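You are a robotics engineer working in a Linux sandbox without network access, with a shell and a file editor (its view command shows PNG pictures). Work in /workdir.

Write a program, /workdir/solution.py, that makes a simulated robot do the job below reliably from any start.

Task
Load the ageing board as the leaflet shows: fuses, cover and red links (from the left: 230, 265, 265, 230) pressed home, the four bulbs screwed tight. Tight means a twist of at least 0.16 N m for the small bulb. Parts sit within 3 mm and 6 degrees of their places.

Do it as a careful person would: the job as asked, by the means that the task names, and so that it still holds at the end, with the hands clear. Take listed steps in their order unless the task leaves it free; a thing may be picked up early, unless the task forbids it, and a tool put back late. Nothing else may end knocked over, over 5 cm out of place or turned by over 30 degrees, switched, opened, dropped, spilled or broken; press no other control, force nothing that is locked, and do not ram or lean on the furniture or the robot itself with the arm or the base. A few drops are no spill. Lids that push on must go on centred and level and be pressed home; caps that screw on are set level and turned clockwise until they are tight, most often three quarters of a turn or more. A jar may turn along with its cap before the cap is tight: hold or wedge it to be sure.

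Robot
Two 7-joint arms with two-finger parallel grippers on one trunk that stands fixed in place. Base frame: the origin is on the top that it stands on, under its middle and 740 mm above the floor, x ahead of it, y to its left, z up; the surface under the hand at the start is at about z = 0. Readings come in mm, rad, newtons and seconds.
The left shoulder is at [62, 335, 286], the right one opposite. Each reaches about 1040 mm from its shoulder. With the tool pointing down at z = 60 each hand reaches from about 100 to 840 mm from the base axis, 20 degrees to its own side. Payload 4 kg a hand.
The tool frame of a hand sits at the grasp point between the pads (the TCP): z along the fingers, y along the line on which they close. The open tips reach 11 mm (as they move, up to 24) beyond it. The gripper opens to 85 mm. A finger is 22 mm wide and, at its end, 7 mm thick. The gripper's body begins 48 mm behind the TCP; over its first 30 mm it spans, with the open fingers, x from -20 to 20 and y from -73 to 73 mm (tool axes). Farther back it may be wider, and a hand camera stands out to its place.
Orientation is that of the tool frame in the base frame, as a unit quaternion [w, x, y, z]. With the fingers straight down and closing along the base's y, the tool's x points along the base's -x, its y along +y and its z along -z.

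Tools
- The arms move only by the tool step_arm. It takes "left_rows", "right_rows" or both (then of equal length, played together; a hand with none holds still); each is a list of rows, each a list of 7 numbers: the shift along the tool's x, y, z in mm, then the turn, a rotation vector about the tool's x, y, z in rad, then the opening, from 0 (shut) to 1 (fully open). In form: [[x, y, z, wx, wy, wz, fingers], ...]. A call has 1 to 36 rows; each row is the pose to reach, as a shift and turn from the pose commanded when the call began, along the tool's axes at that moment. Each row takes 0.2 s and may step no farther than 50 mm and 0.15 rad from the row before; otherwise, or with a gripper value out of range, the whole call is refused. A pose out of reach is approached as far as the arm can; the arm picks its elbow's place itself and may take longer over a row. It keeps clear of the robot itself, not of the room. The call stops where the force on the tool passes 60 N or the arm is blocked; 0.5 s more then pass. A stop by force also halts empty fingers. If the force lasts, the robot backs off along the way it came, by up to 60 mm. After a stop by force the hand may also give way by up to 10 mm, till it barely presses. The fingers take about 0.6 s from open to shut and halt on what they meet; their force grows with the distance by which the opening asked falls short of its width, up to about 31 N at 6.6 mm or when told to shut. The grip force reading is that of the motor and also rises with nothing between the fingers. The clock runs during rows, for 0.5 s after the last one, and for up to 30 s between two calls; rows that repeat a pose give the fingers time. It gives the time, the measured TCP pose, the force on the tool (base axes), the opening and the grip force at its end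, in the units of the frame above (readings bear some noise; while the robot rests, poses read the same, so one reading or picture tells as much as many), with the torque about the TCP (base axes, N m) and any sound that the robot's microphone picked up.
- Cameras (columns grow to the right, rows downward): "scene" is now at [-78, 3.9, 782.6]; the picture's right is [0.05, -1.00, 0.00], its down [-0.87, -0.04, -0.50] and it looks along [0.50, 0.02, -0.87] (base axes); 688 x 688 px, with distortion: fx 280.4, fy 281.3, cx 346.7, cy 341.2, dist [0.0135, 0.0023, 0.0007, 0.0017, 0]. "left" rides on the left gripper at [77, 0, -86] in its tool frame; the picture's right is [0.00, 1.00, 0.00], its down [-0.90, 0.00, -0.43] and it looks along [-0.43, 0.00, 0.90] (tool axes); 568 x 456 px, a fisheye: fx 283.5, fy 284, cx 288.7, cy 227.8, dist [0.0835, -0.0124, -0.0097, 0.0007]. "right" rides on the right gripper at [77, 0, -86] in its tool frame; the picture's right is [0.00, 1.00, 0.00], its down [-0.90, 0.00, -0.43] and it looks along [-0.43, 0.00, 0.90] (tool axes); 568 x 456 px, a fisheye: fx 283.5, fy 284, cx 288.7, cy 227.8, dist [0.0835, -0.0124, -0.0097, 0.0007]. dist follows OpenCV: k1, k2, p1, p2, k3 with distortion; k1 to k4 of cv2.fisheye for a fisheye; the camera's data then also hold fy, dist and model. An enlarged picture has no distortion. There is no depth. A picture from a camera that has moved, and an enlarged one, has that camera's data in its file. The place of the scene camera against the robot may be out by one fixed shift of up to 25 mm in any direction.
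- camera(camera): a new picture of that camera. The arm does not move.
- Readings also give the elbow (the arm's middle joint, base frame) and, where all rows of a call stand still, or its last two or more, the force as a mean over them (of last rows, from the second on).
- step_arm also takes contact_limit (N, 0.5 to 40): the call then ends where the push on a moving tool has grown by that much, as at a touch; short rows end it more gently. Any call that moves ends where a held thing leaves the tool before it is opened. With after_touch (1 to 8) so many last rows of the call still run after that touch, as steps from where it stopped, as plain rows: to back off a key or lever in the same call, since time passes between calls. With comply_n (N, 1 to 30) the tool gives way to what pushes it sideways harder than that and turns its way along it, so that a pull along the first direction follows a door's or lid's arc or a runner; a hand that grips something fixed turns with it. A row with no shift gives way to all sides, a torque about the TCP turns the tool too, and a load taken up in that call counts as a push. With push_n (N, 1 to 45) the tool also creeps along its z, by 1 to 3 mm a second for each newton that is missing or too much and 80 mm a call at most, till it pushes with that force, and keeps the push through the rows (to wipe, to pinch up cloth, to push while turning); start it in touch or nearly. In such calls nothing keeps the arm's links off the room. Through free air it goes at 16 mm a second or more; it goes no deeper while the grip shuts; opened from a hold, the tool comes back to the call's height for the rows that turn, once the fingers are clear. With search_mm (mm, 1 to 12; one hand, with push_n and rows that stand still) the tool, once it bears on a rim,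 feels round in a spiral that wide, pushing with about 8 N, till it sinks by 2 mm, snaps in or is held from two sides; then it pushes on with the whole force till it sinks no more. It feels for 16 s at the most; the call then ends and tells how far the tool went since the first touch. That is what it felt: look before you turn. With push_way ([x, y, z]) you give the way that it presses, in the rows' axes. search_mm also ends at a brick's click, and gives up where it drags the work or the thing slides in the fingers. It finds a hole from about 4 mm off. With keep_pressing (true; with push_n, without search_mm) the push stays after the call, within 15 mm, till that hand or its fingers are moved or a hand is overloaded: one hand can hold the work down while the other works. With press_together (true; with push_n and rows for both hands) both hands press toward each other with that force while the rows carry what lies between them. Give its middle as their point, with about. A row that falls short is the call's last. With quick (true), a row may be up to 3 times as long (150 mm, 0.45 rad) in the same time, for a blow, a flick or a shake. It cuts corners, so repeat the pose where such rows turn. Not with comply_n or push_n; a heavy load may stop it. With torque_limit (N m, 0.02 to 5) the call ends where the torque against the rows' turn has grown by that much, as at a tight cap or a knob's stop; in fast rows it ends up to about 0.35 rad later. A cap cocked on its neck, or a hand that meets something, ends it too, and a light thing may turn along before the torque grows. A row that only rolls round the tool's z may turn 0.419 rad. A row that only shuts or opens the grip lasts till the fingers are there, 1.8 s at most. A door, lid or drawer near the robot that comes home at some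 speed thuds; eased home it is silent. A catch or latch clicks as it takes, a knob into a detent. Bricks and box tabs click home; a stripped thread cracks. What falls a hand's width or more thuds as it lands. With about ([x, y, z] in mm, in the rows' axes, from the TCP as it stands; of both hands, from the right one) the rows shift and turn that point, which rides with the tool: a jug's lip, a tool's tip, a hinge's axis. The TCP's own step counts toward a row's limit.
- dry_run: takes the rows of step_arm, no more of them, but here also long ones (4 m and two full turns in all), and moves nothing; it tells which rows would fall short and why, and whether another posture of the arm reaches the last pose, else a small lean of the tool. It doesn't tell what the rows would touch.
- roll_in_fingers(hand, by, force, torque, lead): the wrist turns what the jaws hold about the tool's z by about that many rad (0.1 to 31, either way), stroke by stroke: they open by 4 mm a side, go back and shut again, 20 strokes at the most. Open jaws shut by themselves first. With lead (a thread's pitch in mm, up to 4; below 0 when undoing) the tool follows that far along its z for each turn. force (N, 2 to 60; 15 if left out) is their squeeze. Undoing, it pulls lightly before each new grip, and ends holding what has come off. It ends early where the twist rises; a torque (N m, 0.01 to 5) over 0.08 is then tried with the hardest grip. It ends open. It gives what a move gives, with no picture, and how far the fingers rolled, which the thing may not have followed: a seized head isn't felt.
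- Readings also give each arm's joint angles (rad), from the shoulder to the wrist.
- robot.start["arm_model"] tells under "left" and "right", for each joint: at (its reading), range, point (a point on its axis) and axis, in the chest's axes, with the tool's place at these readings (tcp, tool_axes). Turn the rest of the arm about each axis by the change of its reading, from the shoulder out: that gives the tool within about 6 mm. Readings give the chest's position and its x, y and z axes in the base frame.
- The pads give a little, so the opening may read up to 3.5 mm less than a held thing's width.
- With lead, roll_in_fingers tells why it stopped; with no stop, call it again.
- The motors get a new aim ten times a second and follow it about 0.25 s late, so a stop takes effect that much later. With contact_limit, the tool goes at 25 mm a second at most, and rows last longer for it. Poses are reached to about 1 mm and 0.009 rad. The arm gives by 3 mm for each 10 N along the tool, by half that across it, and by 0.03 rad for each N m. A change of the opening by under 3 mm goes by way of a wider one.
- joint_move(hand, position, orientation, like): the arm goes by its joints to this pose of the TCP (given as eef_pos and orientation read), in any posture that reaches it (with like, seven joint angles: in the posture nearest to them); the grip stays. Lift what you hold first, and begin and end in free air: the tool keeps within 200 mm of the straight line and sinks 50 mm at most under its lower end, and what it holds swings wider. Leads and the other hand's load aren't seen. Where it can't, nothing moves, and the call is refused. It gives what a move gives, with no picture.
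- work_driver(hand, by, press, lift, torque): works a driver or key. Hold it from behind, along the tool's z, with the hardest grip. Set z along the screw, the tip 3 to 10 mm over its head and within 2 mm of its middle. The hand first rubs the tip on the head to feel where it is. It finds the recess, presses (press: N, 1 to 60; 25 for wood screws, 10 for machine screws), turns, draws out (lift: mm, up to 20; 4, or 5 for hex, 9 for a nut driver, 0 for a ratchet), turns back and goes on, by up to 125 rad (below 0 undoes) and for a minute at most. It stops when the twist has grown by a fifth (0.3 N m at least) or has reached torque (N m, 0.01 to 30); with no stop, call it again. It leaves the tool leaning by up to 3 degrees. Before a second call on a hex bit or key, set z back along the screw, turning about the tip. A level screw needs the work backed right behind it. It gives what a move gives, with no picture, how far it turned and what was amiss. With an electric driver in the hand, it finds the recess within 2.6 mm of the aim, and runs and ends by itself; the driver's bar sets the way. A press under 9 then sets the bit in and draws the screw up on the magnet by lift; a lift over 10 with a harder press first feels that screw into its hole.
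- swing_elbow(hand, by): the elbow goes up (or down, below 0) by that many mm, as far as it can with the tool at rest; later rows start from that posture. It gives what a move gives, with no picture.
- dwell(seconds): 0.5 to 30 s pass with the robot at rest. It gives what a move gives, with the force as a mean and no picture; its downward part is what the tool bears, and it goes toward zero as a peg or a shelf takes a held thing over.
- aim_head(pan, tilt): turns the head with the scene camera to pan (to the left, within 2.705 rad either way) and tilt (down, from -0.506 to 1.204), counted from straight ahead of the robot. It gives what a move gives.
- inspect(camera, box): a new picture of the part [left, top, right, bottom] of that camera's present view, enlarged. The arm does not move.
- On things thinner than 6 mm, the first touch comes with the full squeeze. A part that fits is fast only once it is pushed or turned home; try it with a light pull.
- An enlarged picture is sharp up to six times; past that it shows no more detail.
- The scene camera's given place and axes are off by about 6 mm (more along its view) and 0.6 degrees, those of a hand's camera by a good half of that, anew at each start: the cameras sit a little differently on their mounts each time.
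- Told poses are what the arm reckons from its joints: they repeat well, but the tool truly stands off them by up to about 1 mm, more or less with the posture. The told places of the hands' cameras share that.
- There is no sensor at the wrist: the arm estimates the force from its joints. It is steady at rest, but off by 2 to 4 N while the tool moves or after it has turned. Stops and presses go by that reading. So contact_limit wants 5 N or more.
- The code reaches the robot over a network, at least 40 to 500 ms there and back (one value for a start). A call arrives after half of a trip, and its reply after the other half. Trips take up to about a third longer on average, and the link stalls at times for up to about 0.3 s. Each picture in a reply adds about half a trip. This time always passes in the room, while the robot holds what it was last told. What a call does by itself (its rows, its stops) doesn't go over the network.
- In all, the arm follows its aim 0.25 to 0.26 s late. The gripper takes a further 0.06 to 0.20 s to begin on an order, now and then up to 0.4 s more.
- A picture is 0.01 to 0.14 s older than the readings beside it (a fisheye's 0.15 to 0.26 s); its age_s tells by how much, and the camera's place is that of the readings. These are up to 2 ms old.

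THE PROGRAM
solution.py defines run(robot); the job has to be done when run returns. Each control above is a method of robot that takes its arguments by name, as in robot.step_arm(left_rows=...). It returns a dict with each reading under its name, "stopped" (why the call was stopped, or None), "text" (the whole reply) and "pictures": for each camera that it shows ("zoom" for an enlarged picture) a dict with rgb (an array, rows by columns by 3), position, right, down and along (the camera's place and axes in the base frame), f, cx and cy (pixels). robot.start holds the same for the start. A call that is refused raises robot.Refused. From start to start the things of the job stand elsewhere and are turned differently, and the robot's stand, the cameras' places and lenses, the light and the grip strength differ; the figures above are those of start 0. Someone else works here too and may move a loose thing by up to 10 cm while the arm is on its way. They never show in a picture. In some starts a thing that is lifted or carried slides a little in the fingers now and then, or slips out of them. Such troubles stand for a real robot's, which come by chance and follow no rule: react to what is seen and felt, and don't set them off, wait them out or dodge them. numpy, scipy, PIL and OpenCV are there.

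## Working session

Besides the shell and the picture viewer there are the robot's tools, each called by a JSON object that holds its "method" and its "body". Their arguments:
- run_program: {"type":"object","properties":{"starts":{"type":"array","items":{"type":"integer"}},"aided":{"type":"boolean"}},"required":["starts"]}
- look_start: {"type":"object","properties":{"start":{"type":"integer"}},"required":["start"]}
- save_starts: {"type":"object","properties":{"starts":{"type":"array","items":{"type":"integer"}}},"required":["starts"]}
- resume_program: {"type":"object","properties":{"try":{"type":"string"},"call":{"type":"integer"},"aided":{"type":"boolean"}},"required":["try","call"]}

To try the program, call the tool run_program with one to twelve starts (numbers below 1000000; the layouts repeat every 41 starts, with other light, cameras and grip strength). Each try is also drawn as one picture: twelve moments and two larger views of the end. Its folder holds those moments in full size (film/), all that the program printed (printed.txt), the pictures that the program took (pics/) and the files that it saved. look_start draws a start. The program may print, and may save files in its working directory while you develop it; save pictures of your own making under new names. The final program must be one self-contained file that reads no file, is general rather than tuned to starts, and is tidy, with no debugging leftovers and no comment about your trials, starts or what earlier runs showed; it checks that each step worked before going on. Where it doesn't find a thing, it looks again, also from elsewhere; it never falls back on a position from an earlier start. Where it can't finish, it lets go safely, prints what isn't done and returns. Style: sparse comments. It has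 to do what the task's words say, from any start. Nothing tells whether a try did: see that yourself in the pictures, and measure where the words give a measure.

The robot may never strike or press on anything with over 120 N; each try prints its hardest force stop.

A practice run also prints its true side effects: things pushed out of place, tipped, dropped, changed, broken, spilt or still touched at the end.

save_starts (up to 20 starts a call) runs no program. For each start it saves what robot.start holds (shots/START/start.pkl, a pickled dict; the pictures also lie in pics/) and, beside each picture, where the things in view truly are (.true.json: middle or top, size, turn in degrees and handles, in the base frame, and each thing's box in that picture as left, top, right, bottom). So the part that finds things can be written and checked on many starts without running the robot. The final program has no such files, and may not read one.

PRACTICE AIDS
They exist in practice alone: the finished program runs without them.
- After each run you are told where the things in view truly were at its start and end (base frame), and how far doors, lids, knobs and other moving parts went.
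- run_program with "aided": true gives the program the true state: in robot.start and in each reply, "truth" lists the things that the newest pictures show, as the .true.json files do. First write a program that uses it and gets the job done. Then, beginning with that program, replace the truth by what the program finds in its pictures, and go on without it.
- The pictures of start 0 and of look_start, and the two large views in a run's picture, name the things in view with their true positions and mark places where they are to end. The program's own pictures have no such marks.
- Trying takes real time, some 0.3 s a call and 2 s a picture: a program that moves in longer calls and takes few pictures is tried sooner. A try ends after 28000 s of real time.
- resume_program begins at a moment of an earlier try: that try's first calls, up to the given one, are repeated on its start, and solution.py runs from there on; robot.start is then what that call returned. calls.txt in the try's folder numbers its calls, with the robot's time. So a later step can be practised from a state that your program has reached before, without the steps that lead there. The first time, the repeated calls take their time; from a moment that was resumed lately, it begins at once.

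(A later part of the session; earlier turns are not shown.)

```bash
cd /workdir && wc -l src/*.py && cat src/a_core.py src/b_models.py src/c_view.py
```

```text
  189 src/a_core.py
  121 src/b_models.py
   78 src/c_view.py
  207 src/d_fit.py
  241 src/e_parts.py
  276 src/f_arm.py
  206 src/g_bench.py
  132 src/h_plan.py
  327 src/i_job.py
 1777 total
"""Loads the ageing board: fuses, cover, links, bulbs.

Lengths are in mm and poses are 4 x 4 matrices in the base frame. Parts are found by fitting
their outlines in several pictures; grips and paths are chosen against a model of the bench.
"""
import collections
import contextlib
import functools
import itertools
import time

import cv2
import numpy as np
from scipy.spatial.transform import Rotation

X, Y, Z = np.eye(3)
DEG = np.pi / 180


class Setback(Exception):
    """A step did not work; the part is looked for and tried again."""


# ---------------------------------------------------------------- geometry

def norm(v):
    return np.linalg.norm(v, axis=-1)


def unit(v):
    v = np.asarray(v, float)
    return v / np.maximum(norm(v), 1e-9)[..., None]


def dot(a, b):
    return (a * b).sum(-1)


def wrap(angle):
    return (angle + np.pi) % (2 * np.pi) - np.pi


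def ramp(x, low, high):
    return np.clip((x - low) / (high - low), 0, 1)


def barred(condition):
    return np.where(condition, np.inf, 0)


def heading(angle):
    return np.stack([np.cos(angle), np.sin(angle), np.zeros_like(angle)], -1)


def frame(axes, origin=(0, 0, 0)):
    origin = np.asarray(origin, float)
    T = np.zeros(np.broadcast_shapes(axes.shape[:-2], origin.shape[:-1]) + (4, 4))
    T[..., :3, :3], T[..., :3, 3], T[..., 3, 3] = axes, origin, 1
    return T


def shift(by):
    return frame(np.eye(3), by)


def above(T, height):
    return shift(height * Z) @ T


def turn(axis, angle=1.0):
    v = np.asarray(axis, float) * np.asarray(angle, float)[..., None]
    return frame(Rotation.from_rotvec(v.reshape(-1, 3)).as_matrix().reshape(v.shape + (3,)))


def turn_of(T):
    return Rotation.from_matrix(T[..., :3, :3]).as_rotvec()


def swing(a, b):
    """The smallest turn that takes direction a to direction b."""
    return turn(unit(np.cross(a, b) + 1e-8 * X), np.arccos(np.clip(dot(a, b), -1, 1)))


def pos(T):
    return T[..., :3, 3]


def inv(T):
    back = np.swapaxes(T[..., :3, :3], -1, -2)
    return frame(back, -(back @ T[..., :3, 3:])[..., 0])


def rotate(T, vectors):
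    return vectors @ np.swapaxes(T[..., :3, :3], -1, -2)


def apply(T, points):
    points = np.asarray(points, float)
    return rotate(T, points) + (pos(T) if points.ndim == 1 else pos(T)[..., None, :])


def twist(v):
    return shift(v[:3]) @ turn(v[3:])


DOWN = turn(Y, np.pi)


# A solid is a row: its pose, three half sizes and a radius that rounds it about its z.

def solid(T, half, radius=0):
    return np.r_[T.ravel(), half, radius]


def box(x0, x1, y0, y1, z0, z1):
    low, high = np.array([x0, y0, z0]), np.array([x1, y1, z1])
    return solid(shift((low + high) / 2), abs(high - low) / 2)


def post(x, y, radius, z0, z1):
    return solid(shift([x, y, (z0 + z1) / 2]), [0, 0, abs(z1 - z0) / 2], radius)


def rod(a, b, radius):
    return solid(shift((a + b) / 2) @ swing(Z, unit(b - a)), [0, 0, norm(b - a) / 2 + radius], radius)


def placed(T, solids):
    solids = np.array(solids).reshape(-1, 20)
    solids[:, :16] = (T @ solids[:, :16].reshape(-1, 4, 4)).reshape(-1, 16)
    return solids


def distance(points, solids, far=60.0):
    """Signed distance from points to the nearest solid, cut off at far."""
    flat = np.ascontiguousarray(np.reshape(points, (-1, 3)).T, np.float32)
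    best = np.full(flat.shape[1], far, np.float32)
    if not best.size:
        return best.reshape(np.shape(points)[:-1])
    low, high = flat.min(1), flat.max(1)
    for row in solids:
        T, half, radius = row[:16].reshape(4, 4), row[16:19], row[19]
        span = abs(T[:3, :3]) @ (half + [radius, radius, 0]) + far
        if (pos(T) - span > high).any() or (pos(T) + span < low).any():
            continue
        near = np.flatnonzero((abs(flat - np.float32(pos(T))[:, None]) < np.float32(span)[:, None]).all(0))
        q = abs(T[:3, :3].T @ (flat[:, near] - T[:3, 3:])) - half[:, None]
        side = np.hypot(*np.maximum(q[:2], 0)) + np.minimum(q[:2].max(0), 0) - radius
        d = np.hypot(np.maximum(side, 0), np.maximum(q[2], 0)) + np.minimum(np.maximum(side, q[2]), 0)
        best[near] = np.minimum(best[near], d)
    return best.reshape(np.shape(points)[:-1])


def hidden(points, eye, solids, skip=2.5):
    """Which points have a solid between them and the eye."""
    ray = eye - points
    length = norm(ray)
    ray = ray / length[:, None]
    blocked = np.zeros(len(points), bool)
    for row in solids:
        T, half, radius = row[:16].reshape(4, 4), row[16:19], row[19]
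        start, way = (points - pos(T)) @ T[:3, :3], ray @ T[:3, :3] + 1e-9
        edge = np.sign(way) * (half + [radius, radius, 0])
        enter, leave = ((-edge - start) / way).max(1), ((edge - start) / way).min(1)
        if radius:
            a, b = dot(way[:, :2], way[:, :2]), dot(way[:, :2], start[:, :2])
            root = np.sqrt(np.maximum(b * b - a * (dot(start[:, :2], start[:, :2]) - radius ** 2), 0))
            enter, leave = np.maximum(enter, (-b - root) / a), np.minimum(leave, (-b + root) / a)
        blocked |= np.maximum(enter, skip) < np.minimum(leave, length - 30)
    return blocked


def skin(solids, step):
    """Points on the surface of solids, about step apart."""
    points = []
    for row in solids:
        T, half, radius = row[:16].reshape(4, 4), row[16:19], row[19]
        ticks = [np.linspace(-h, h, int(np.ceil(2 * h / step)) + 1) for h in half]
        if radius:
            ring = radius * heading(np.linspace(0, 2 * np.pi, max(12, int(6.3 * radius / step)), endpoint=False))
            own = (ring + ticks[2][:, None, None] * Z).reshape(-1, 3)
            own = np.vstack([own, half[2] * Z, -half[2] * Z])
        else:
            own = np.stack(np.meshgrid(*ticks), -1).reshape(-1, 3)
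            own = own[(abs(own) > half - 1e-6).any(1)]
        points.append(apply(T, own))
    return np.vstack(points)


# ---------------------------------------------------------------- shapes

# Colour weights that are higher inside an edge than outside it; PALE takes any contrast.
RED, YELLOW, LIGHT, PALE = np.array([[1, -.5, -.5], [.5, .5, -1], [.6, .2, .2], [0, 0, 0]])


def edge(points, along, out, tone, faces, radius=0):
    """Edge samples; they show where just one of the two faces looks at the camera."""
    columns = np.broadcast_arrays(points, along, out, tone, faces[0], faces[1], np.full(3, radius))
    return np.stack(columns, -2).reshape(-1, 7, 3).astype(float)


def line(a, b, count):
    a, b = np.array(a, float), np.array(b, float)
    return a + (np.arange(count)[:, None] + 0.5) / count * (b - a), unit(b - a)


def compass(count):
    return heading(np.arange(count) * 2 * np.pi / count)


def disc(x, y, z, radius, tone, count=16):
    out = compass(count)
    return edge([x, y, z] + radius * out, np.cross(Z, out), out, tone, (Z, 0 * Z))


def panel(corners, tone, step):
    corners = np.array(corners, float)
    face = unit(np.cross(corners[1] - corners[0], corners[2] - corners[1]))
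    sides = [line(a, b, int(norm(b - a) / step) + 2) for a, b in zip(corners, np.roll(corners, -1, 0))]
    return np.vstack([edge(p, t, np.cross(t, face), tone, (face, 0 * Z)) for p, t in sides])


def block_outline(middle, half, radius, tone, step):
    half, axes, edges = np.array(half) - radius, np.eye(3), []
    for k, s, t in itertools.product(range(3), (-1, 1), (-1, 1)):
        a, b = s * axes[k - 1], t * axes[k - 2]
        points, along = line((a + b - axes[k]) * half, (a + b + axes[k]) * half, int(2 * half[k] / step) + 1)
        edges.append(edge(points + middle, along, a + b, tone, (a, b), radius))
    return np.vstack(edges)


def lathe_outline(profile, tone, step, count=24):
    """Outline of a convex body turned about z, from (radius, z) pairs going upward."""
    out, profile = compass(count), np.array(profile, float)
    rings = [r * out + z * Z for r, z in profile]
    slopes = unit(np.diff(profile, axis=0))
    faces = [dz * out - dr * Z for dr, dz in slopes]
    edges = [edge(ring, np.cross(Z, out), a + b, tone, (a, b)) for ring, a, b in zip(rings[1:], faces, faces[1:])]
    for k, face in enumerate(faces):
        if slopes[k, 1] > 0.3:
            sides = [rotate(turn(Z, s * np.pi / count), face) for s in (-1, 1)]
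            n = int(norm(profile[k + 1] - profile[k]) / step) + 1
            points = rings[k] + ((np.arange(n) + 0.5) / n)[:, None, None] * (rings[k + 1] - rings[k])
            edges.append(edge(points, unit(rings[k + 1] - rings[k]), face, tone, sides))
    return np.vstack(edges)


def fuse_outline():
    out = compass(14)
    arcs = [edge(4.95 * out + 3 * s * Z, np.cross(Z, out), s * Z, RED, (out, 0 * Z)) for s in (-1, 1)]
    sides = [lathe_outline([(4.95, low), (4.95, high)], tone, 2.5)
             for low, high, tone in ((-18, -3.5, PALE), (-2.5, 2.5, RED), (3.5, 18, PALE))]
    return np.vstack(arcs + sides)


# The rig's frame: on the bench under the middle of the fuse strip, y along it toward channel 1.
CHANNELS = (120, 40, -40, -120)
VOLTS = (230, 265, 265, 230)
BAR_X, SOCKET_X = -58, 62
CUPS = [(-5 + a, 280 + b) for a in (-42, 42) for b in (-40, 40)]
BOARD, STRIP = box(-88, 98, -170, 170, 0, 31.7), box(-15, 15, -149, 149, 32, 36.6)
BAR, TRAY, PLATE = box(-66, -50, -147, 147, 32, 47), box(-90, 100, -348, -212, 0, 6), box(-68, 58, 219, 341, 0, 6)
BENCH = box(-360, 440, -2000, 490, -50, 0)
RIG = [BENCH, BOARD, STRIP, BAR, TRAY, PLATE, box(-12, 12, -192, 192, 0, 2), box(98, 124, -129, -117, 0, 20),
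       *[post(0, y, 4.5, 0, 4.5) for y in (-184, 184)],
       *[post(SOCKET_X, y, r, 30, z) for y in CHANNELS for r, z in ((20, 62), (23, 37))],
       *[box(x - 1.3, x + 1.3, y + d - 3.5, y + d + 3.5, 35, 51.6) for y in CHANNELS for d in (-14.5, 14.5) for x in (-7, 7)],
       *[box(-4, 4, y + d - 1, y + d + 1, 35, 47) for y in CHANNELS for d in (-21, 21)],
       *[box(x - 8, x + 8, -329, -231, 6, 21) for x in (-70, -20)],
       *[box(x + a, x + b, y - 3, y + 3, 6, z) for x in (33, 77) for y in (-330, -302, -258, -230)
         for a, b, z in ((-8.5, -5.7, 17.5), (-5.7, 5.7, 15), (5.7, 8.5, 17.5))],
       *[post(x, y, 19.5, 0, 31) for x, y in CUPS]]
SIDE_WALL = box(-1500, 600, -1500, -1345, 0, 1500)
SURROUNDS = [SIDE_WALL, box(440, 600, -2000, 2000, 0, 1500), box(160, 325, -1300, -420, 0, 100), post(300, -878, 135, 60, 400),
             solid(shift([375, -750, 265]) @ turn(Y, 18.4 * DEG), [22, 415, 165]), box(300, 420, -420, -365, 0, 130),
             box(-250, 440, 640, 2000, 0, 150)]
RIG_OUTLINE = np.vstack([
    *[disc(BAR_X, y + d, 47, 2.15, -LIGHT, 8) for y in CHANNELS for d in (-19, 0, 19)],
    *[disc(x, y + d, 21, 2.3, -LIGHT, 8) for x in (-70, -20) for y in (-312, -248) for d in (-9.5, 9.5)],
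    *[disc(SOCKET_X, y, 62.2, 15.6, YELLOW - LIGHT / 2, 20) for y in CHANNELS],
    *[block_outline(pos(s[:16].reshape(4, 4)), s[16:19], r, tone, 20)
      for s, r, tone in ((BOARD, 1.5, LIGHT), (STRIP, 0.5, -LIGHT), (BAR, 0, -LIGHT), (TRAY, 0.5, LIGHT))]])

LEAFLET = [solid(shift([-21, 0, 132]) @ turn(Y, 29.6 * DEG), [4, 213, 155]), box(-60, 98, -213, 213, 0, 60),
           box(0, 98, -213, 213, 0, 170)]
LEAFLET_OUTLINE = panel([(-96, 210, 1), (-96, -210, 1), (54, -210, 264), (54, 210, 264)], LIGHT, 45)

MAST = [post(0, 0, 54, 0, 100), box(-80, 77, -28, 28, 92, 126), rod(100 * Z, 760 * Z - 110 * X, 28)]


def tip_reach(gap):
    """How far the fingertips reach beyond the TCP at an opening."""
    return np.sqrt(57.5 ** 2 - (gap / 2 - 5.5) ** 2) - 33.4


def pads(gap):
    tip, y = tip_reach(gap), gap / 2
    return [box(-11, 11, s * y, s * (y + 7), tip - 38, tip) for s in (-1, 1)]


def knuckles(gap):
    tip, y = tip_reach(gap), gap / 2
    steps = ((8, 7, 13, 10, 38), (14, 4, 21, 34, 58))
    return [box(-x, x, s * (y + y0), s * (y + y1), tip - z1, tip - z0) for s in (-1, 1) for x, y0, y1, z0, z1 in steps]


HAND = [box(-20, 20, -72, 72, -95, -46), post(0, 0, 42, -150, -74), box(-58, 97, -18, 18, -125, -68),
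        box(30, 78, -48, 48, -200, -145), post(0, 0, 50, -360, -150)]


# ---------------------------------------------------------------- pictures

def told_pose(picture):
    u, _, v = np.linalg.svd(np.array([picture["right"], picture["down"], picture["along"]]).T)
    return frame(u @ v, picture["position"])


class View:
    """A picture with the pose of its camera and the solids of the robot that may hide things."""

    def __init__(self, picture, pose, screens, blue=1, tool=None):
        self.picture, self.pose, self.screens, self.blue, self.tool = picture, pose, screens, blue, tool
        self.focal = np.array([picture["f"], picture.get("fy", picture["f"])])
        self.middle = np.array([picture["cx"], picture["cy"]])
        self.size = np.array(picture["rgb"].shape[1::-1])
        self.rgb = cv2.GaussianBlur(picture["rgb"] * np.float32([1, 1, blue]), (0, 0), 0.8)
        self.tints = {}

    @property
    def eye(self):
        return pos(self.pose)

    def project(self, points):
        q = (points - self.eye) @ self.pose[:3, :3]
        xy = q[..., :2] / np.maximum(q[..., 2:], 1e-3)
        model, k = self.picture.get("model"), self.picture.get("dist")
        if model == "fisheye":
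            r = np.maximum(norm(xy), 1e-9)
            t = np.minimum(np.arctan(r), 1.35)
            xy = xy * (t * np.polyval([k[3], k[2], k[1], k[0], 1], t * t) / r)[..., None]
        elif model:
            rr = dot(xy, xy)[..., None]
            skew = np.array([k[3], k[2]])
            xy = xy * (np.polyval([k[4], k[1], k[0], 1], np.minimum(rr, 4)) + 2 * dot(xy, skew)[..., None]) + rr * skew
        return xy * self.focal + self.middle

    def ray(self, pixels):
        xy = ((np.reshape(pixels, (-1, 1, 2)) - self.middle) / self.focal).astype(float)
        model, k = self.picture.get("model"), np.array(self.picture.get("dist", 0), float)
        if model == "fisheye":
            xy = cv2.fisheye.undistortPoints(xy, np.eye(3), k)
        elif model:
            xy = cv2.undistortPoints(xy, np.eye(3), k)
        rays = unit(rotate(self.pose, np.c_[xy[:, 0], np.ones(len(xy))]))
        return rays.reshape(np.shape(pixels)[:-1] + (3,))

    def at_height(self, pixels, z):
        ray = self.ray(pixels)
        return self.eye + ray * ((z - self.eye[2]) / np.minimum(ray[..., 2], -1e-3))[..., None]

    def frames(self, points):
        uv = self.project(points)
        inside = ((uv > 2) & (uv < self.size - 3)).all(-1)
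        return inside & (dot(unit(points - self.eye), self.pose[:3, 2]) > 0.53)

    def sees(self, points, solids):
        seen = self.frames(points)
        seen[seen] = ~hidden(points[seen], self.eye, [*solids, *self.screens])
        return seen

    def grain(self, point):
        """Size of a pixel at a point, in mm."""
        across = unit(np.cross(point - self.eye, self.pose[:3, 1]))
        return 1 / max(norm(self.project(point + across) - self.project(point)), 1e-3)

    def tinted(self, test):
        if test not in self.tints:
            self.tints[test] = np.float32(test(self.rgb))
        return self.tints[test]

    def colours(self, points, layer=None):
        layer = self.rgb if layer is None else layer
        uv = np.clip(self.project(points), -9, 9999).astype(np.float32).reshape(-1, 2)
        padded = np.resize(uv, (len(uv) // 512 + 1, 512, 2))
        found = cv2.remap(layer, padded, None, cv2.INTER_LINEAR, borderMode=cv2.BORDER_REPLICATE)
        return found.reshape(-1, *layer.shape[2:])[:len(uv)].reshape(np.shape(points)[:-1] + layer.shape[2:])
```

```bash
cd /workdir && cat src/d_fit.py src/e_parts.py
```

```text
def redness(c):
    other = np.maximum(c[..., 1], c[..., 2])
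    return ramp((c[..., 0] - other) / (c[..., 0] + other + 10), 0.08, 0.22) * (1 - yellowness(c))


def yellowness(c):
    return ramp((c[..., 1] - c[..., 2]) / (c[..., 0] + 20), 0.15, 0.3) * (c[..., 0] > c[..., 1])


def paleness(c):
    return ramp(c.min(-1) / (c.max(-1) + 1), 0.66, 0.78) * ramp(c.min(-1), 35, 60)


def warmth(c):
    return (c[..., 0] - c[..., 2]) / (c.mean(-1) + 10)


def creaminess(picture):
    soft = cv2.GaussianBlur(picture, (0, 0), 1.2)
    cream = ramp(abs(warmth(soft) - 0.095), 0.07, 0.045)
    return paleness(soft) * np.maximum(cream, ramp(soft[..., 0], 245, 252))


def white_balance(views, rig):
    """The gain of blue with which the board and the tray show their own greys."""
    greys = [([[-30, y, 32] for y in range(-150, 151, 10)], -0.06), ([[5, y, 6] for y in range(-335, -220, 8)], -0.01)]
    casts = []
    for view, (points, grey) in itertools.product(views, greys):
        points = apply(rig, points)
        colours = view.colours(points[view.sees(points, placed(rig, RIG))]) / [1, 1, view.blue]
        casts.extend(warmth(colours[colours.max(1) < 245]) - grey)
    return np.exp(1.07 * np.median([0, *casts]))


def rise(inner, outer, tone):
    return np.where(tone.any(-1) & (tone != RED).any(-1), dot(inner - outer, tone), norm(inner - outer))


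def contrast(inner, outer, tone):
    """How clearly two colours make an edge of a tone, from 0 to 1."""
    clear = np.sqrt(ramp(rise(inner, outer, tone) / (inner.mean(-1) + outer.mean(-1) + 30), 0.02, 0.25))
    return np.where((tone == RED).all(-1), clear * ramp(redness(inner) - redness(outer), 0, 0.7), clear)


def outline(edges, poses, eye):
    """The edge samples that show from an eye: pose index, point, tangent, outward normal and tone."""
    sight = unit(apply(inv(poses), eye)[:, None] - edges[:, 0])
    painted = 0.25 * ~edges[:, 5].any(1)
    index, sample = np.nonzero((dot(sight, edges[:, 4]) > painted) != (dot(sight, edges[:, 5]) > 0))
    point, along, out, tone, _, _, radius = edges[sample].transpose(1, 0, 2)
    normal = unit(np.cross(along, sight[index, sample]))
    normal *= np.sign(dot(normal, out))[:, None]
    turned = np.stack([point + radius * normal, along, normal], 1) @ poses[index, :3, :3].transpose(0, 2, 1)
    return index, turned[:, 0] + pos(poses)[index], turned[:, 1], turned[:, 2], tone


def likeness(edges, poses, views, width):
    """For each pose, how well the pictures show that outline, from 0 to 1."""
    total = np.zeros(len(poses))
    for view, first in itertools.product(views, range(0, len(poses), 1000)):
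        some = poses[first:first + 1000]
        index, point, _, normal, tone = outline(edges, some, view.eye)
        normal *= max(width, 2 * view.grain(pos(some[0])))
        inner, outer = view.colours(point - normal), view.colours(point + normal)
        kind = np.select([(tone == t).all(1) for t in (YELLOW, PALE)], [yellowness(inner), paleness(inner)], 1)
        score = kind * contrast(inner, outer, tone)
        total[first:first + 1000] += np.bincount(index, score, len(some)) / (np.bincount(index, None, len(some)) + 1e-9)
    return total / max(len(views), 1)


def match(edges, pose, view, reach, solids):
    """Finds edges near an outline. Gives model points, the planes through the camera on which they
    were seen, and a weight that is 0 where no edge was found."""
    _, point, along, normal, tone = outline(edges, pose[None], view.eye)
    seen = view.sees(point + normal, solids)
    if not seen.any():
        return np.zeros((0, 3)), np.zeros((0, 3)), np.zeros(0)
    point, along, normal, tone = point[seen], along[seen], normal[seen], tone[seen]
    grain = view.grain(point.mean(0))
    reach = max(reach, 2.5 * grain)
    offsets, step = np.linspace(-reach, reach, 25, retstep=True)
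    spots, pixel = point[:, None] + offsets[:, None] * normal[:, None], max(step, 0.8 * grain) * normal[:, None]
    slope = rise(view.colours(spots - pixel), view.colours(spots + pixel), tone[:, None])
    inner, outer = view.colours(spots - 2 * pixel), view.colours(spots + 3 * pixel)
    sharp = slope > 0.3 * rise(inner, outer, tone[:, None])
    peak = (slope[:, 1:-1] >= slope[:, :-2]) & (slope[:, 1:-1] > slope[:, 2:])
    merit = peak * (sharp * contrast(inner, outer, tone[:, None]))[:, 1:-1]
    k, rows = (merit * (1 - 0.5 * (offsets[1:-1] / reach) ** 2)).argmax(1), np.arange(len(point))
    a, b, c = (slope[rows, k + d] for d in range(3))
    offset = offsets[k + 1] + step * np.clip((a - c) / np.minimum(2 * (a - 2 * b + c), -1e-9), -0.5, 0.5)
    plane = unit(np.cross(along, point + offset[:, None] * normal - view.eye))
    return apply(inv(pose), point), plane @ view.pose[:3, :3], np.minimum(2 * merit[rows, k], 1)


def misfit(matches, poses):
    """How far matched points lie off their planes, for poses in each camera's frame."""
    return np.concatenate([dot(apply(pose, points), planes) for (points, planes, _), pose in zip(matches, poses)])


def adjust(errors, weight, noise, spread, start):
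    """Robust least squares; spread is each unknown's expected size, 0 where it is fixed."""
    spread = np.array(spread, float)
    free = np.flatnonzero(spread)
    now, steps = errors(start), np.diag(spread)[free]
    slopes = np.stack([(errors(start + 1e-4 * s) - now) * 1e4 for s in steps], 1)
    change = np.zeros(len(free))
    for slack in (8, 5, 3, 2, 1.5, 1, 1):
        w = weight / noise ** 2 / (1 + ((now + slopes @ change) / (slack * noise)) ** 2) ** 1.5
        change = np.linalg.solve(slopes.T * w @ slopes + np.eye(len(free)), -slopes.T @ (w * now) - start[free] / spread[free])
    return start + change @ steps


def fit(edges, guess, views, reaches, spread, solids, axes=None):
    """Moves a pose till its outline lies on the pictures' edges, free along and about the given axes as far
    as spread says; of several cameras each may be a little off. Gives the pose and, per view, the share
    of the outline that agrees."""
    def moved(v):
        return pivot @ twist(v[:6]) @ inv(pivot) @ guess

    def as_seen(v):
        return shift((rays @ v[6:].reshape(-1, 3, 1))[..., 0]) @ moved(v)

    def errors(v):
        return misfit(matches, inv(np.array([view.pose for view in views])) @ as_seen(v))

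    pivot = frame(np.eye(3) if axes is None else axes[:3, :3], pos(guess))
    rays = np.array([swing(Z, unit(view.eye - pos(guess)))[:3, :3] for view in views])
    spread = np.r_[spread, np.tile([0.7, 0.7, 3], len(views)) * (len(views) > 1)]
    change = np.zeros(len(spread))
    for reach in reaches:
        matches = [match(edges, pose, view, reach, solids) for view, pose in zip(views, as_seen(change))]
        grains = [view.grain(apply(guess, m[0].mean(0))) if len(m[0]) else 1 for view, m in zip(views, matches)]
        counts = [len(m[0]) for m in matches]
        noise, weight = np.repeat(0.15 + 0.5 * np.array(grains), counts), np.concatenate([m[2] for m in matches])
        change = adjust(errors, weight, noise, spread, change)
    agree = (abs(errors(change)) < 2 * noise) * (weight > 0)
    return moved(change), np.array([a.mean() if len(a) > 7 else np.nan for a in np.split(agree, np.cumsum(counts)[:-1])])


def rig_guesses(view, screens, step=6, cells=145):
    """Poses at which a plan of the rig correlates with the picture, the likeliest first."""
    around, ticks = view.at_height(view.middle, 0), step * np.arange(-cells, cells + 1)
    ground = around + np.stack(np.meshgrid(ticks, ticks, 38, indexing="ij"), -1).reshape(-1, 3)
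    colours = view.colours(ground)
    red, green, _ = colours.T
    mat = 0.5 * ramp((green - red) / (green + red + 10), 0.1, 0.2)
    plan = np.float32([ramp(red, 0, np.percentile(red, 90)), mat, yellowness(colours)]).T
    plan[~view.sees(ground, screens)] = 0.4, 0.15, 0
    plan = cv2.GaussianBlur(plan.reshape(len(ticks), -1, 3), (0, 0), 1)
    points = np.mgrid[-130:141:step, -385:221:step, 38:39][..., 0].transpose(1, 2, 0)
    rims, bores = ([post(SOCKET_X, y, radius, 0, 61) for y in CHANNELS] for radius in (21, 13))
    layers = [([TRAY], 5, 0.7), ([BOARD], 1, 0.5), ([BOARD], 29, 0.6), ([STRIP, BAR], 34, 0.2), ([BAR], 45, 0.2),
              (rims, 38, 1), (rims, 60, 1), (bores, 60, 0.4)]
    guesses = []
    for yaw in range(-180, 180, 4):
        pose, pattern = shift(around) @ turn(Z, yaw * DEG), np.full((*points.shape[:2], 3), (0.25, 0.5, 0), np.float32)
        eye = apply(inv(pose), view.eye)
        for solids, z, shade in layers:
            pattern[distance(points + (z - 38) * eye / eye[2], solids, 1) < 0] = shade, 0, solids is bores
        turned = cv2.warpAffine(plan, cv2.getRotationMatrix2D((cells, cells), -yaw, 1), plan.shape[:2])
        scores = cv2.matchTemplate(turned, cv2.GaussianBlur(pattern, (0, 0), 1), cv2.TM_CCOEFF_NORMED)
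        for _ in range(5):
            _, score, _, (j, i) = cv2.minMaxLoc(scores)
            cv2.circle(scores, (j, i), 10, -1, -1)
            offset = [ticks[i], ticks[j], 38] - points[0, 0]
            guesses.append((score + 0.1 * np.cos(yaw * DEG) - norm(offset) / 5000, pose @ shift(offset)))
    poses = [pose for _, pose in sorted(guesses, key=lambda guess: -guess[0])]
    return [pose for k, pose in enumerate(poses[:120]) if all(norm(pos(pose) - pos(other)) > 25 for other in poses[:k])]


def find_leaflet(view, rig, solids):
    x, y, yaw = np.mgrid[150:420:12, -400:400:16, -30:31:4].reshape(3, -1)
    poses = rig @ shift(np.c_[x, y, 0 * x]) @ turn(Z, yaw * DEG)
    guess = poses[likeness(LEAFLET_OUTLINE, poses, [view], 10).argmax()]
    return fit(LEAFLET_OUTLINE, guess, [view], (16, 10, 6), (20, 20, 0, 0, 0, 0.1), solids)


def level(T):
    return shift(pos(T) * [1, 1, 0]) @ turn(Z, np.arctan2(T[1, 0], T[0, 0]))


def sight_rig(view, guess, screens):
    """The rig's pose as one picture shows it, and the share of its outline that agrees."""
    pivot = level(frame(guess[:3, :3], view.at_height(view.size / 2, 40)))
    for span, step, lift, yaw in ((42, 6, 12, 0.03), (6, 2, 5, 0.015), (2, 1, 2, 0.006)):
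        x, y, z, a = np.mgrid[-span:span + 1:step, -span:span + 1:step, -2:3, -1:2].reshape(4, -1)
        toward = unit(view.eye - pos(pivot))
        poses = shift(np.c_[x, y, 0 * x] + np.outer(z * lift, toward)) @ pivot @ turn(Z, a * yaw) @ inv(pivot) @ guess
        guess = poses[likeness(RIG_OUTLINE[::3], poses, [view], 0.6 * step).argmax()]
    solids = [*screens, *placed(guess, RIG)]
    rig, agree = fit(RIG_OUTLINE, guess, [view], (4, 3, 2, 1.5), (10, 10, 10, 0.015, 0.015, 0.05), solids)
    return rig, np.nan_to_num(agree[0])


def align(arm, views, rigs):
    """The level pose of the rig and the camera's mounting error that explain all views."""
    matches = [match(RIG_OUTLINE, rig, view, 1.5, placed(rig, RIG)) for view, rig in zip(views, rigs)]
    weight, change = np.concatenate([m[2] for m in matches]), np.zeros(12)

    def errors(v):
        return misfit(matches, [inv(arm.camera(view.tool, v[6:])) @ level(rigs[0]) @ twist(v[:6]) for view in views])

    for noise in (3, 0.6, 0.3):
        change = adjust(errors, weight, noise, [20, 20, 0, 0, 0, 0.1, 4, 4, 4, 0.01, 0.01, 0.01], change)
    return level(rigs[0]) @ twist(change[:6]), change[6:]


# ---------------------------------------------------------------- parts

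def turns(axis, degrees):
    return turn(axis, np.array(degrees) * DEG)


def pairs(A, B):
    return (A[:, None] @ B).reshape(-1, 4, 4)


def both_ways(*values):
    return sorted({sign * value for value in values for sign in (-1, 1)})


# A face is where pads can bear: a frame with y along the closing line, the width, and half sizes along x and z.
Face = collections.namedtuple("Face", "pose width half")
# A grip's tool is the tool's pose in the frame of the held part; its aim is that pose before the fingers shut.
GRIP = np.dtype([("tool", float, (4, 4)), ("aim", float, (4, 4)), ("width", float), ("cost", float)])


def grips_at(face, tools, cost):
    """Grips from tool poses in a face's frame. They cost more the less of it the pads cover."""
    spread = np.mgrid[-1:1:13j, 0:1, -1:1:7j].reshape(3, -1).T * [face.half[0], 0, face.half[1]]
    x, _, z = apply(inv(tools), spread).T
    covered = (ramp(11 - abs(x), 0, 2) * ramp(tip_reach(face.width) - z, 1, 4)).mean(0)
    covered /= covered.max()
    found = np.recarray(len(tools), GRIP)
    found.tool = found.aim = face.pose @ tools
    found.width, found.cost = face.width, cost + abs(x.mean(0)) / 12 + 4 * (1 - covered) ** 3 + barred(covered < 0.13)
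    return found


def neat_grips(face, pitches, offsets, depths, cost=0):
    """Grips with the face's middle offset from the middle of the pads and at a depth from their tips."""
    way, pitch, offset, depth = np.array([*itertools.product((0, 180), both_ways(*pitches), both_ways(*offsets), depths)]).T
    return grips_at(face, turns(Z, way) @ DOWN @ turns(Y, pitch) @ shift(np.c_[offset, 0 * way, depth - tip_reach(face.width)]), cost)


def rough_grips(face, twins, pose, draws):
    """Grips of all sorts for a part at a pose, also such as push and turn it as they shut.
    Each is made from a row of ten numbers between -1 and 1."""
    roll, way, u, v, lean, offset, depth = draws.T[:7]
    side, skew, tilt = 2.5 * draws.T[7:10] ** 3
    own = inv(face.pose) @ twins[np.int32((roll + 1) * 0.499 * len(twins))] @ face.pose @ turns(Z, 180 * (way > 0)) @ DOWN
    up, tips = (pose @ face.pose @ own)[:, 2], shift(tip_reach(face.width) * Z)
    tools = (own @ shift(np.c_[u * face.half[0], 0 * u, v * face.half[1]])
             @ turn(Y, np.arctan2(-up[:, 0], -up[:, 2]) + 1.25 * lean)
             @ shift(np.c_[9 * offset, 0 * u, 4 + 2.5 * depth]) @ inv(tips))
    found = grips_at(face, tools, 1 + 0.3 * (side ** 2 + skew ** 2 + tilt ** 2))
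    found.aim = found.tool @ tips @ shift(np.outer(2.5 * side, Y)) @ turns(Z, 12 * skew) @ turns(X, 4 * tilt) @ inv(tips)
    return found


def joined(*sets):
    return np.concatenate(sets).view(np.recarray)


# A part's frame is at the middle of its coloured piece, with the rig's axes once the part is seated.
# rests: how it may lie on the bench; steady: those of them in which it stays when put down;
# twins: turns that leave it the same; entry, lodge and brought: heights
# over its seat at which it meets the board, at which it is let go, and down to which the fingers need room.

class Fuse:
    name, colour, girth, entry, lodge, brought = "fuse", staticmethod(redness), (1.5, 4.6), 11, 6, 11
    outline = np.concatenate([rotate(turn(X, 90 * DEG), fuse_outline()[:, :3]), fuse_outline()[:, 3:4],
                              rotate(turn(X, 90 * DEG), fuse_outline()[:, 4:])], 1)
    solids = [solid(turn(X, 90 * DEG), [0, 0, 19], 5.15)]
    core = skin([box(-1.5, 1.5, -0.3, 0.3, 3.6, 4.4)], 1)
    rests = shift(5.2 * Z) @ turns(X, [0])
    steady = [0]
    twins = turns(Y, both_ways(0, 7, 15, 25, 35, 45))
    faces = Face(turns(Z, 0), 38, (3.5, 3.5)), Face(turns(Z, 90), 10.3, (19, 0))
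    grips = joined(neat_grips(faces[0], [0], (0, 3, 6, 9), (3.9, 3, 2, 1)),
                   neat_grips(faces[1], (0, 10, 20, 30, 40, 55), (0, 4, 7), (4.2, 3.3, 2.4), 0.5))
    seats = [[0, y, 46] for y in CHANNELS]


class Cover:
    name, colour, girth, entry, lodge, brought = "cover", staticmethod(yellowness), (3.6, 11), 21, 0, 0
    outline = block_outline([0, 0, 0], [5, 22, 7], 2.3, YELLOW, 3)
    solids = [box(-5, 5, -22, 22, -7, 7), box(-19, 19, -153, 153, -33, -7)]
    core = skin([box(-2, 2, -18, 18, -3, 4)], 4)
    rests = np.array([shift(33 * Z), shift(19 * Z) @ turn(Y, 90 * DEG)])
    steady = [0]
    twins = turns(Z, [0])
    faces = Face(turns(Z, 90), 10, (20, 5)), Face(turns(Z, 0), 44, (3, 5))
    grips = joined(neat_grips(faces[0], (0, 10, 20, 30, 40), (0, 4, 7), (5, 3.5, 2)),
                   neat_grips(faces[1], (0, 15, 30, 45, 60), (0, 4, 7), (5, 3.5, 2), 1))
    seats = [[0, 0, 65]]


class Link:
    name, colour, girth, entry, lodge, brought = "link", staticmethod(redness), (4.2, 17), 14, 0, 0
    outline = block_outline([0, 0, 0], [6.5, 15, 12], 1.8, RED, 3)
    solids = [box(-6.5, 6.5, -15, 15, -12, 12), post(0, -9.5, 2, -26, -12), post(0, 9.5, 2, -26, -12)]
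    core = skin([box(-4, 4, -12, 12, -9, 9)], 4)
    rests = np.array([shift(26 * Z), shift(6.5 * Z) @ turn(Y, 90 * DEG), shift(15 * Z) @ turn(X, 90 * DEG)])
    steady = [1, 2]
    twins = turns(Z, [0])
    faces = Face(turns(Z, 90), 13, (13, 10)), Face(turns(Z, 0), 30, (5, 10))
    grips = joined(neat_grips(faces[0], (0, 10, 20, *range(30, 61, 5)), (0, 6, 12, 16), (9, 5, 1, -3)),
                   neat_grips(faces[1], (0, 15, *range(30, 61, 5)), (0, 4, 7, 10), (7, 5, 3, 0, -4), 0.5))
    seats = [[BAR_X, y + {230: 9.5, 265: -9.5}[volts], 59] for y, volts in zip(CHANNELS, VOLTS)]


class Bulb:
    name, colour, girth, entry, lodge, brought = "bulb", staticmethod(creaminess), (9, 30), 25, 8.5, 8.5
    outline = np.vstack([lathe_outline([(15, -35), (22.5, -14), (22.5, 14), (21.3, 18.5), (18, 22), (12, 23.8), (0, 24)], PALE, 5),
                         lathe_outline([(13, -52), (13, -37)], PALE, 5)])
    solids = [post(0, 0, 22.5, -15, 20), post(0, 0, 19, -26, 24), post(0, 0, 13.3, -55, -26), post(0, 0, 6, -61, -55)]
    core = skin([post(0, 0, 17, 8, 16), post(0, 0, 9, 8, 19)], 4)
    rests = np.array([shift(61 * Z), shift(22.5 * Z) @ turns(Y, -90), shift(50 * Z) @ turns(Y, -40)])
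    steady = [0, 1]
    twins = turns(Z, range(0, 180, 15))
    faces = Face(turns(Z, 0), 45, (0, 14)), Face(shift(-44 * Z), 26.4, (0, 8))
    grips = joined(neat_grips(faces[0], [0], [0], (13, 6)), neat_grips(faces[0], (15, 30, 45, 60), (0, 7), (13, 7, 2), 0.5))
    seats = [[SOCKET_X, y, 99.5] for y in CHANNELS]


KINDS = Fuse, Cover, Link, Bulb
COVER_BODY = block_outline([0, 0, -20], [19, 153, 13], 0, PALE, 12)


class Part:
    def __init__(self, kind, pose, agree=1.0, sure=False):
        self.kind, self.pose, self.agree, self.sure = kind, pose, agree, sure

    @property
    def solids(self):
        return placed(self.pose, self.kind.solids)


def spots(kind, view):
    """Middles of patches that have a kind's colour and about its width."""
    depth = cv2.distanceTransform(np.uint8(view.tinted(kind.colour) > 0.5), cv2.DIST_L2, 5)
    for _ in range(120):
        _, radius, _, peak = cv2.minMaxLoc(depth)
        if radius < 1.3:
            break
        ridge = np.argwhere(cv2.floodFill(np.uint8(depth > 0.7 * radius), None, peak, 2, flags=8)[1] == 2)[:, ::-1]
        for pixel in [peak, *ridge[::len(ridge) // 20 + 1].tolist()]:
            cv2.circle(depth, pixel, int(1.2 * radius + 1), 0, -1)
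        if kind.girth[0] < radius * view.grain(view.at_height(ridge.mean(0), pos(kind.rests)[:, 2].mean())) < kind.girth[1]:
            yield ridge.mean(0)


def search(kind, views, view, pixel, solids):
    """Poses near a pixel's ray that look like the kind: one bred from each of its ways of resting."""
    random, trust, size = np.random.default_rng(0), 1 if len(views) > 1 else 0.3, np.mean(kind.girth)
    for rest, free in [(kind.rests[0], 0), *[(rest, trust) for rest in kind.rests]]:
        floors = np.array([0, 6, 12, 20, 32, 38, 46])
        floors = floors[distance(view.at_height(pixel, floors + rest[2, 3]), solids) > kind.girth[0]]
        poses = pairs(shift(np.outer([*floors[:2 * len(views)], 0], Z)), turns(Z, range(0, 360, 10))) @ rest
        middles = apply(poses, kind.core.mean(0))
        poses = shift(view.at_height(pixel, middles[:, 2]) - middles) @ poses
        for scale in (1, 1, 0.7, 0.5, 0.3, 0.15):
            scores = likeness(kind.outline, poses, views, 0.6 + 0.15 * size * scale)
            if scores.max() < 0.6 - 0.35 * scale:
                break
            poses = np.resize(poses[np.argsort(-scores)[:int(20 * scale)]], (300, 4, 4))
            change = random.normal(size=(300, 6)) * [1, 1, trust, free, free, 1] * scale * np.linspace(0, 1, 300)[:, None]
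            poses = frame((turn(0.3 * change[:, 3:]) @ poses)[:, :3, :3], pos(poses) + (1 + 0.25 * size) * change[:, :3])
        else:
            yield poses[0]


def measure(kind, guess, views, solids):
    """Fits a part to its views: in one of its ways of resting where that suits them."""
    trust = 1 if len(views) > 1 else 0.3
    pose = fit(kind.outline, guess, views, (3, 2, 1.2), [3, 3, 3 * trust, 0.1 * trust, 0.1 * trust, 0.1], solids)[0]
    if kind in (Link, Cover):
        pose = max((pose, pose @ turn(Y, np.pi)), key=lambda way: underside(kind, way, views, solids))
    if kind is Fuse:
        pose = pose @ turn(Y, np.arctan2(pose[2, 0], pose[2, 2]))
    if kind is Bulb:
        pose = pose @ turn(Z, np.arctan2(pose[2, 1], pose[2, 0]))
    free = rested(kind, pose, views, solids, trust)
    rest = max(pairs(kind.rests[:2 if kind is Bulb else 3], turns(Z, (0, 180))), key=lambda rest: dot(rest[2, :3], pose[2, :3]))
    if dot(rest[2, :3], pose[2, :3]) < np.cos(25 * DEG):
        return free
    pose = frame((swing(rotate(pose, rest[2, :3]), Z) @ pose)[:3, :3], pos(pose))
    pose = fit(kind.outline, pose, views, (3, 2, 1.2), [3, 3, 3 * trust, 0, 0, 0.1], solids)[0]
    flat = rested(kind, pose, views, solids, trust)
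    return flat if flat.agree > free.agree - (0.1 if kind is Fuse else 0.04) or angle_between(pose, free.pose) < 3 * DEG else free


def rested(kind, pose, views, solids, trust):
    """The part set down on what is under it, rated by how well it then suits the pictures and the solids."""
    points = skin(placed(pose, kind.solids), 4)
    gaps = distance(points, solids)
    under = gaps[distance(points + 0.1 * Z, solids) > gaps + 0.08].min(initial=9)
    if abs(under) < 3.5:
        sight = sum(unit(view.eye - pos(pose)) for view in views)
        pose = shift(-under * sight / sight[2]) @ pose
    pose, agree = fit(kind.outline, pose, views, (1.5, 1.2), [1, 1, 0, 0, 0, 0.03], solids)
    points = skin(placed(pose, kind.solids), 4)
    sunk = -distance(skin(placed(pose, kind.solids[0]), 4), solids).min()
    fault = max(trust * distance(points, solids).min(), -trust * points[:, 2].min(), np.sqrt(trust) * sunk)
    agree = agree * ramp(np.array([filling(kind, pose, view, solids) for view in views]), 0.45, 0.85)
    shown = agree[np.isfinite(agree)]
    return Part(kind, pose, shown.sum() / max(len(shown), 1) - 0.4 * ramp(fault, 2, 7), len(shown) > 1)


def filling(kind, pose, view, solids, colour=None):
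    """The share of a part's middle that has its colour; not a number where most of it is hidden."""
    core = apply(pose, kind.core)
    seen = view.sees(core, solids)
    return view.colours(core[seen], view.tinted(colour or kind.colour)).mean() if seen.mean() > 0.4 else np.nan


def underside(kind, pose, views, solids):
    """Evidence that a link's pins or the cover's body are where a pose puts them."""
    if kind is Link:
        pins = apply(pose, [[0, y, z] for y in (-9.5, 9.5) for z in range(-24, -13)])
        shown = np.mean([yellowness(view.colours(pins)) for view in views])
    else:
        shown = np.nanmean([0, *fit(COVER_BODY, pose, views, (3, 1.5), [1, 1, 1, 0.03, 0.03, 0.03], solids)[1]])
    return shown + 0.6 * pose[2, 2] ** 3 + 0.3 * min(distance(skin(placed(pose, kind.solids[1:]), 6), solids).min() + 2, 0)


def detect(views, solids, wanted):
    """The parts that views of one place show, where wanted says so."""
    parts = []
    for kind, view in itertools.product((Link, Fuse, Cover, Bulb), views):
        for pixel in spots(kind, view):
            point = view.at_height(pixel, pos(kind.rests)[:, 2].mean())
            taken = [s for part in parts for s in part.solids]
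            if (not wanted(kind, view, point) or not view.sees(view.at_height(pixel[None], 65), solids)[0]
                    or hidden(view.at_height(pixel[None], 0), view.eye, [part.solids[0] for part in parts])[0]):
                continue
            best = None
            for guess in search(kind, views, view, pixel, solids):
                part = measure(kind, guess, views, solids + taken)
                if part.agree > (best.agree + 0.04 if best else 0.6):
                    best = part
                    if part.agree > 0.94:
                        break
            parts += [best] if best else []
    return parts
```

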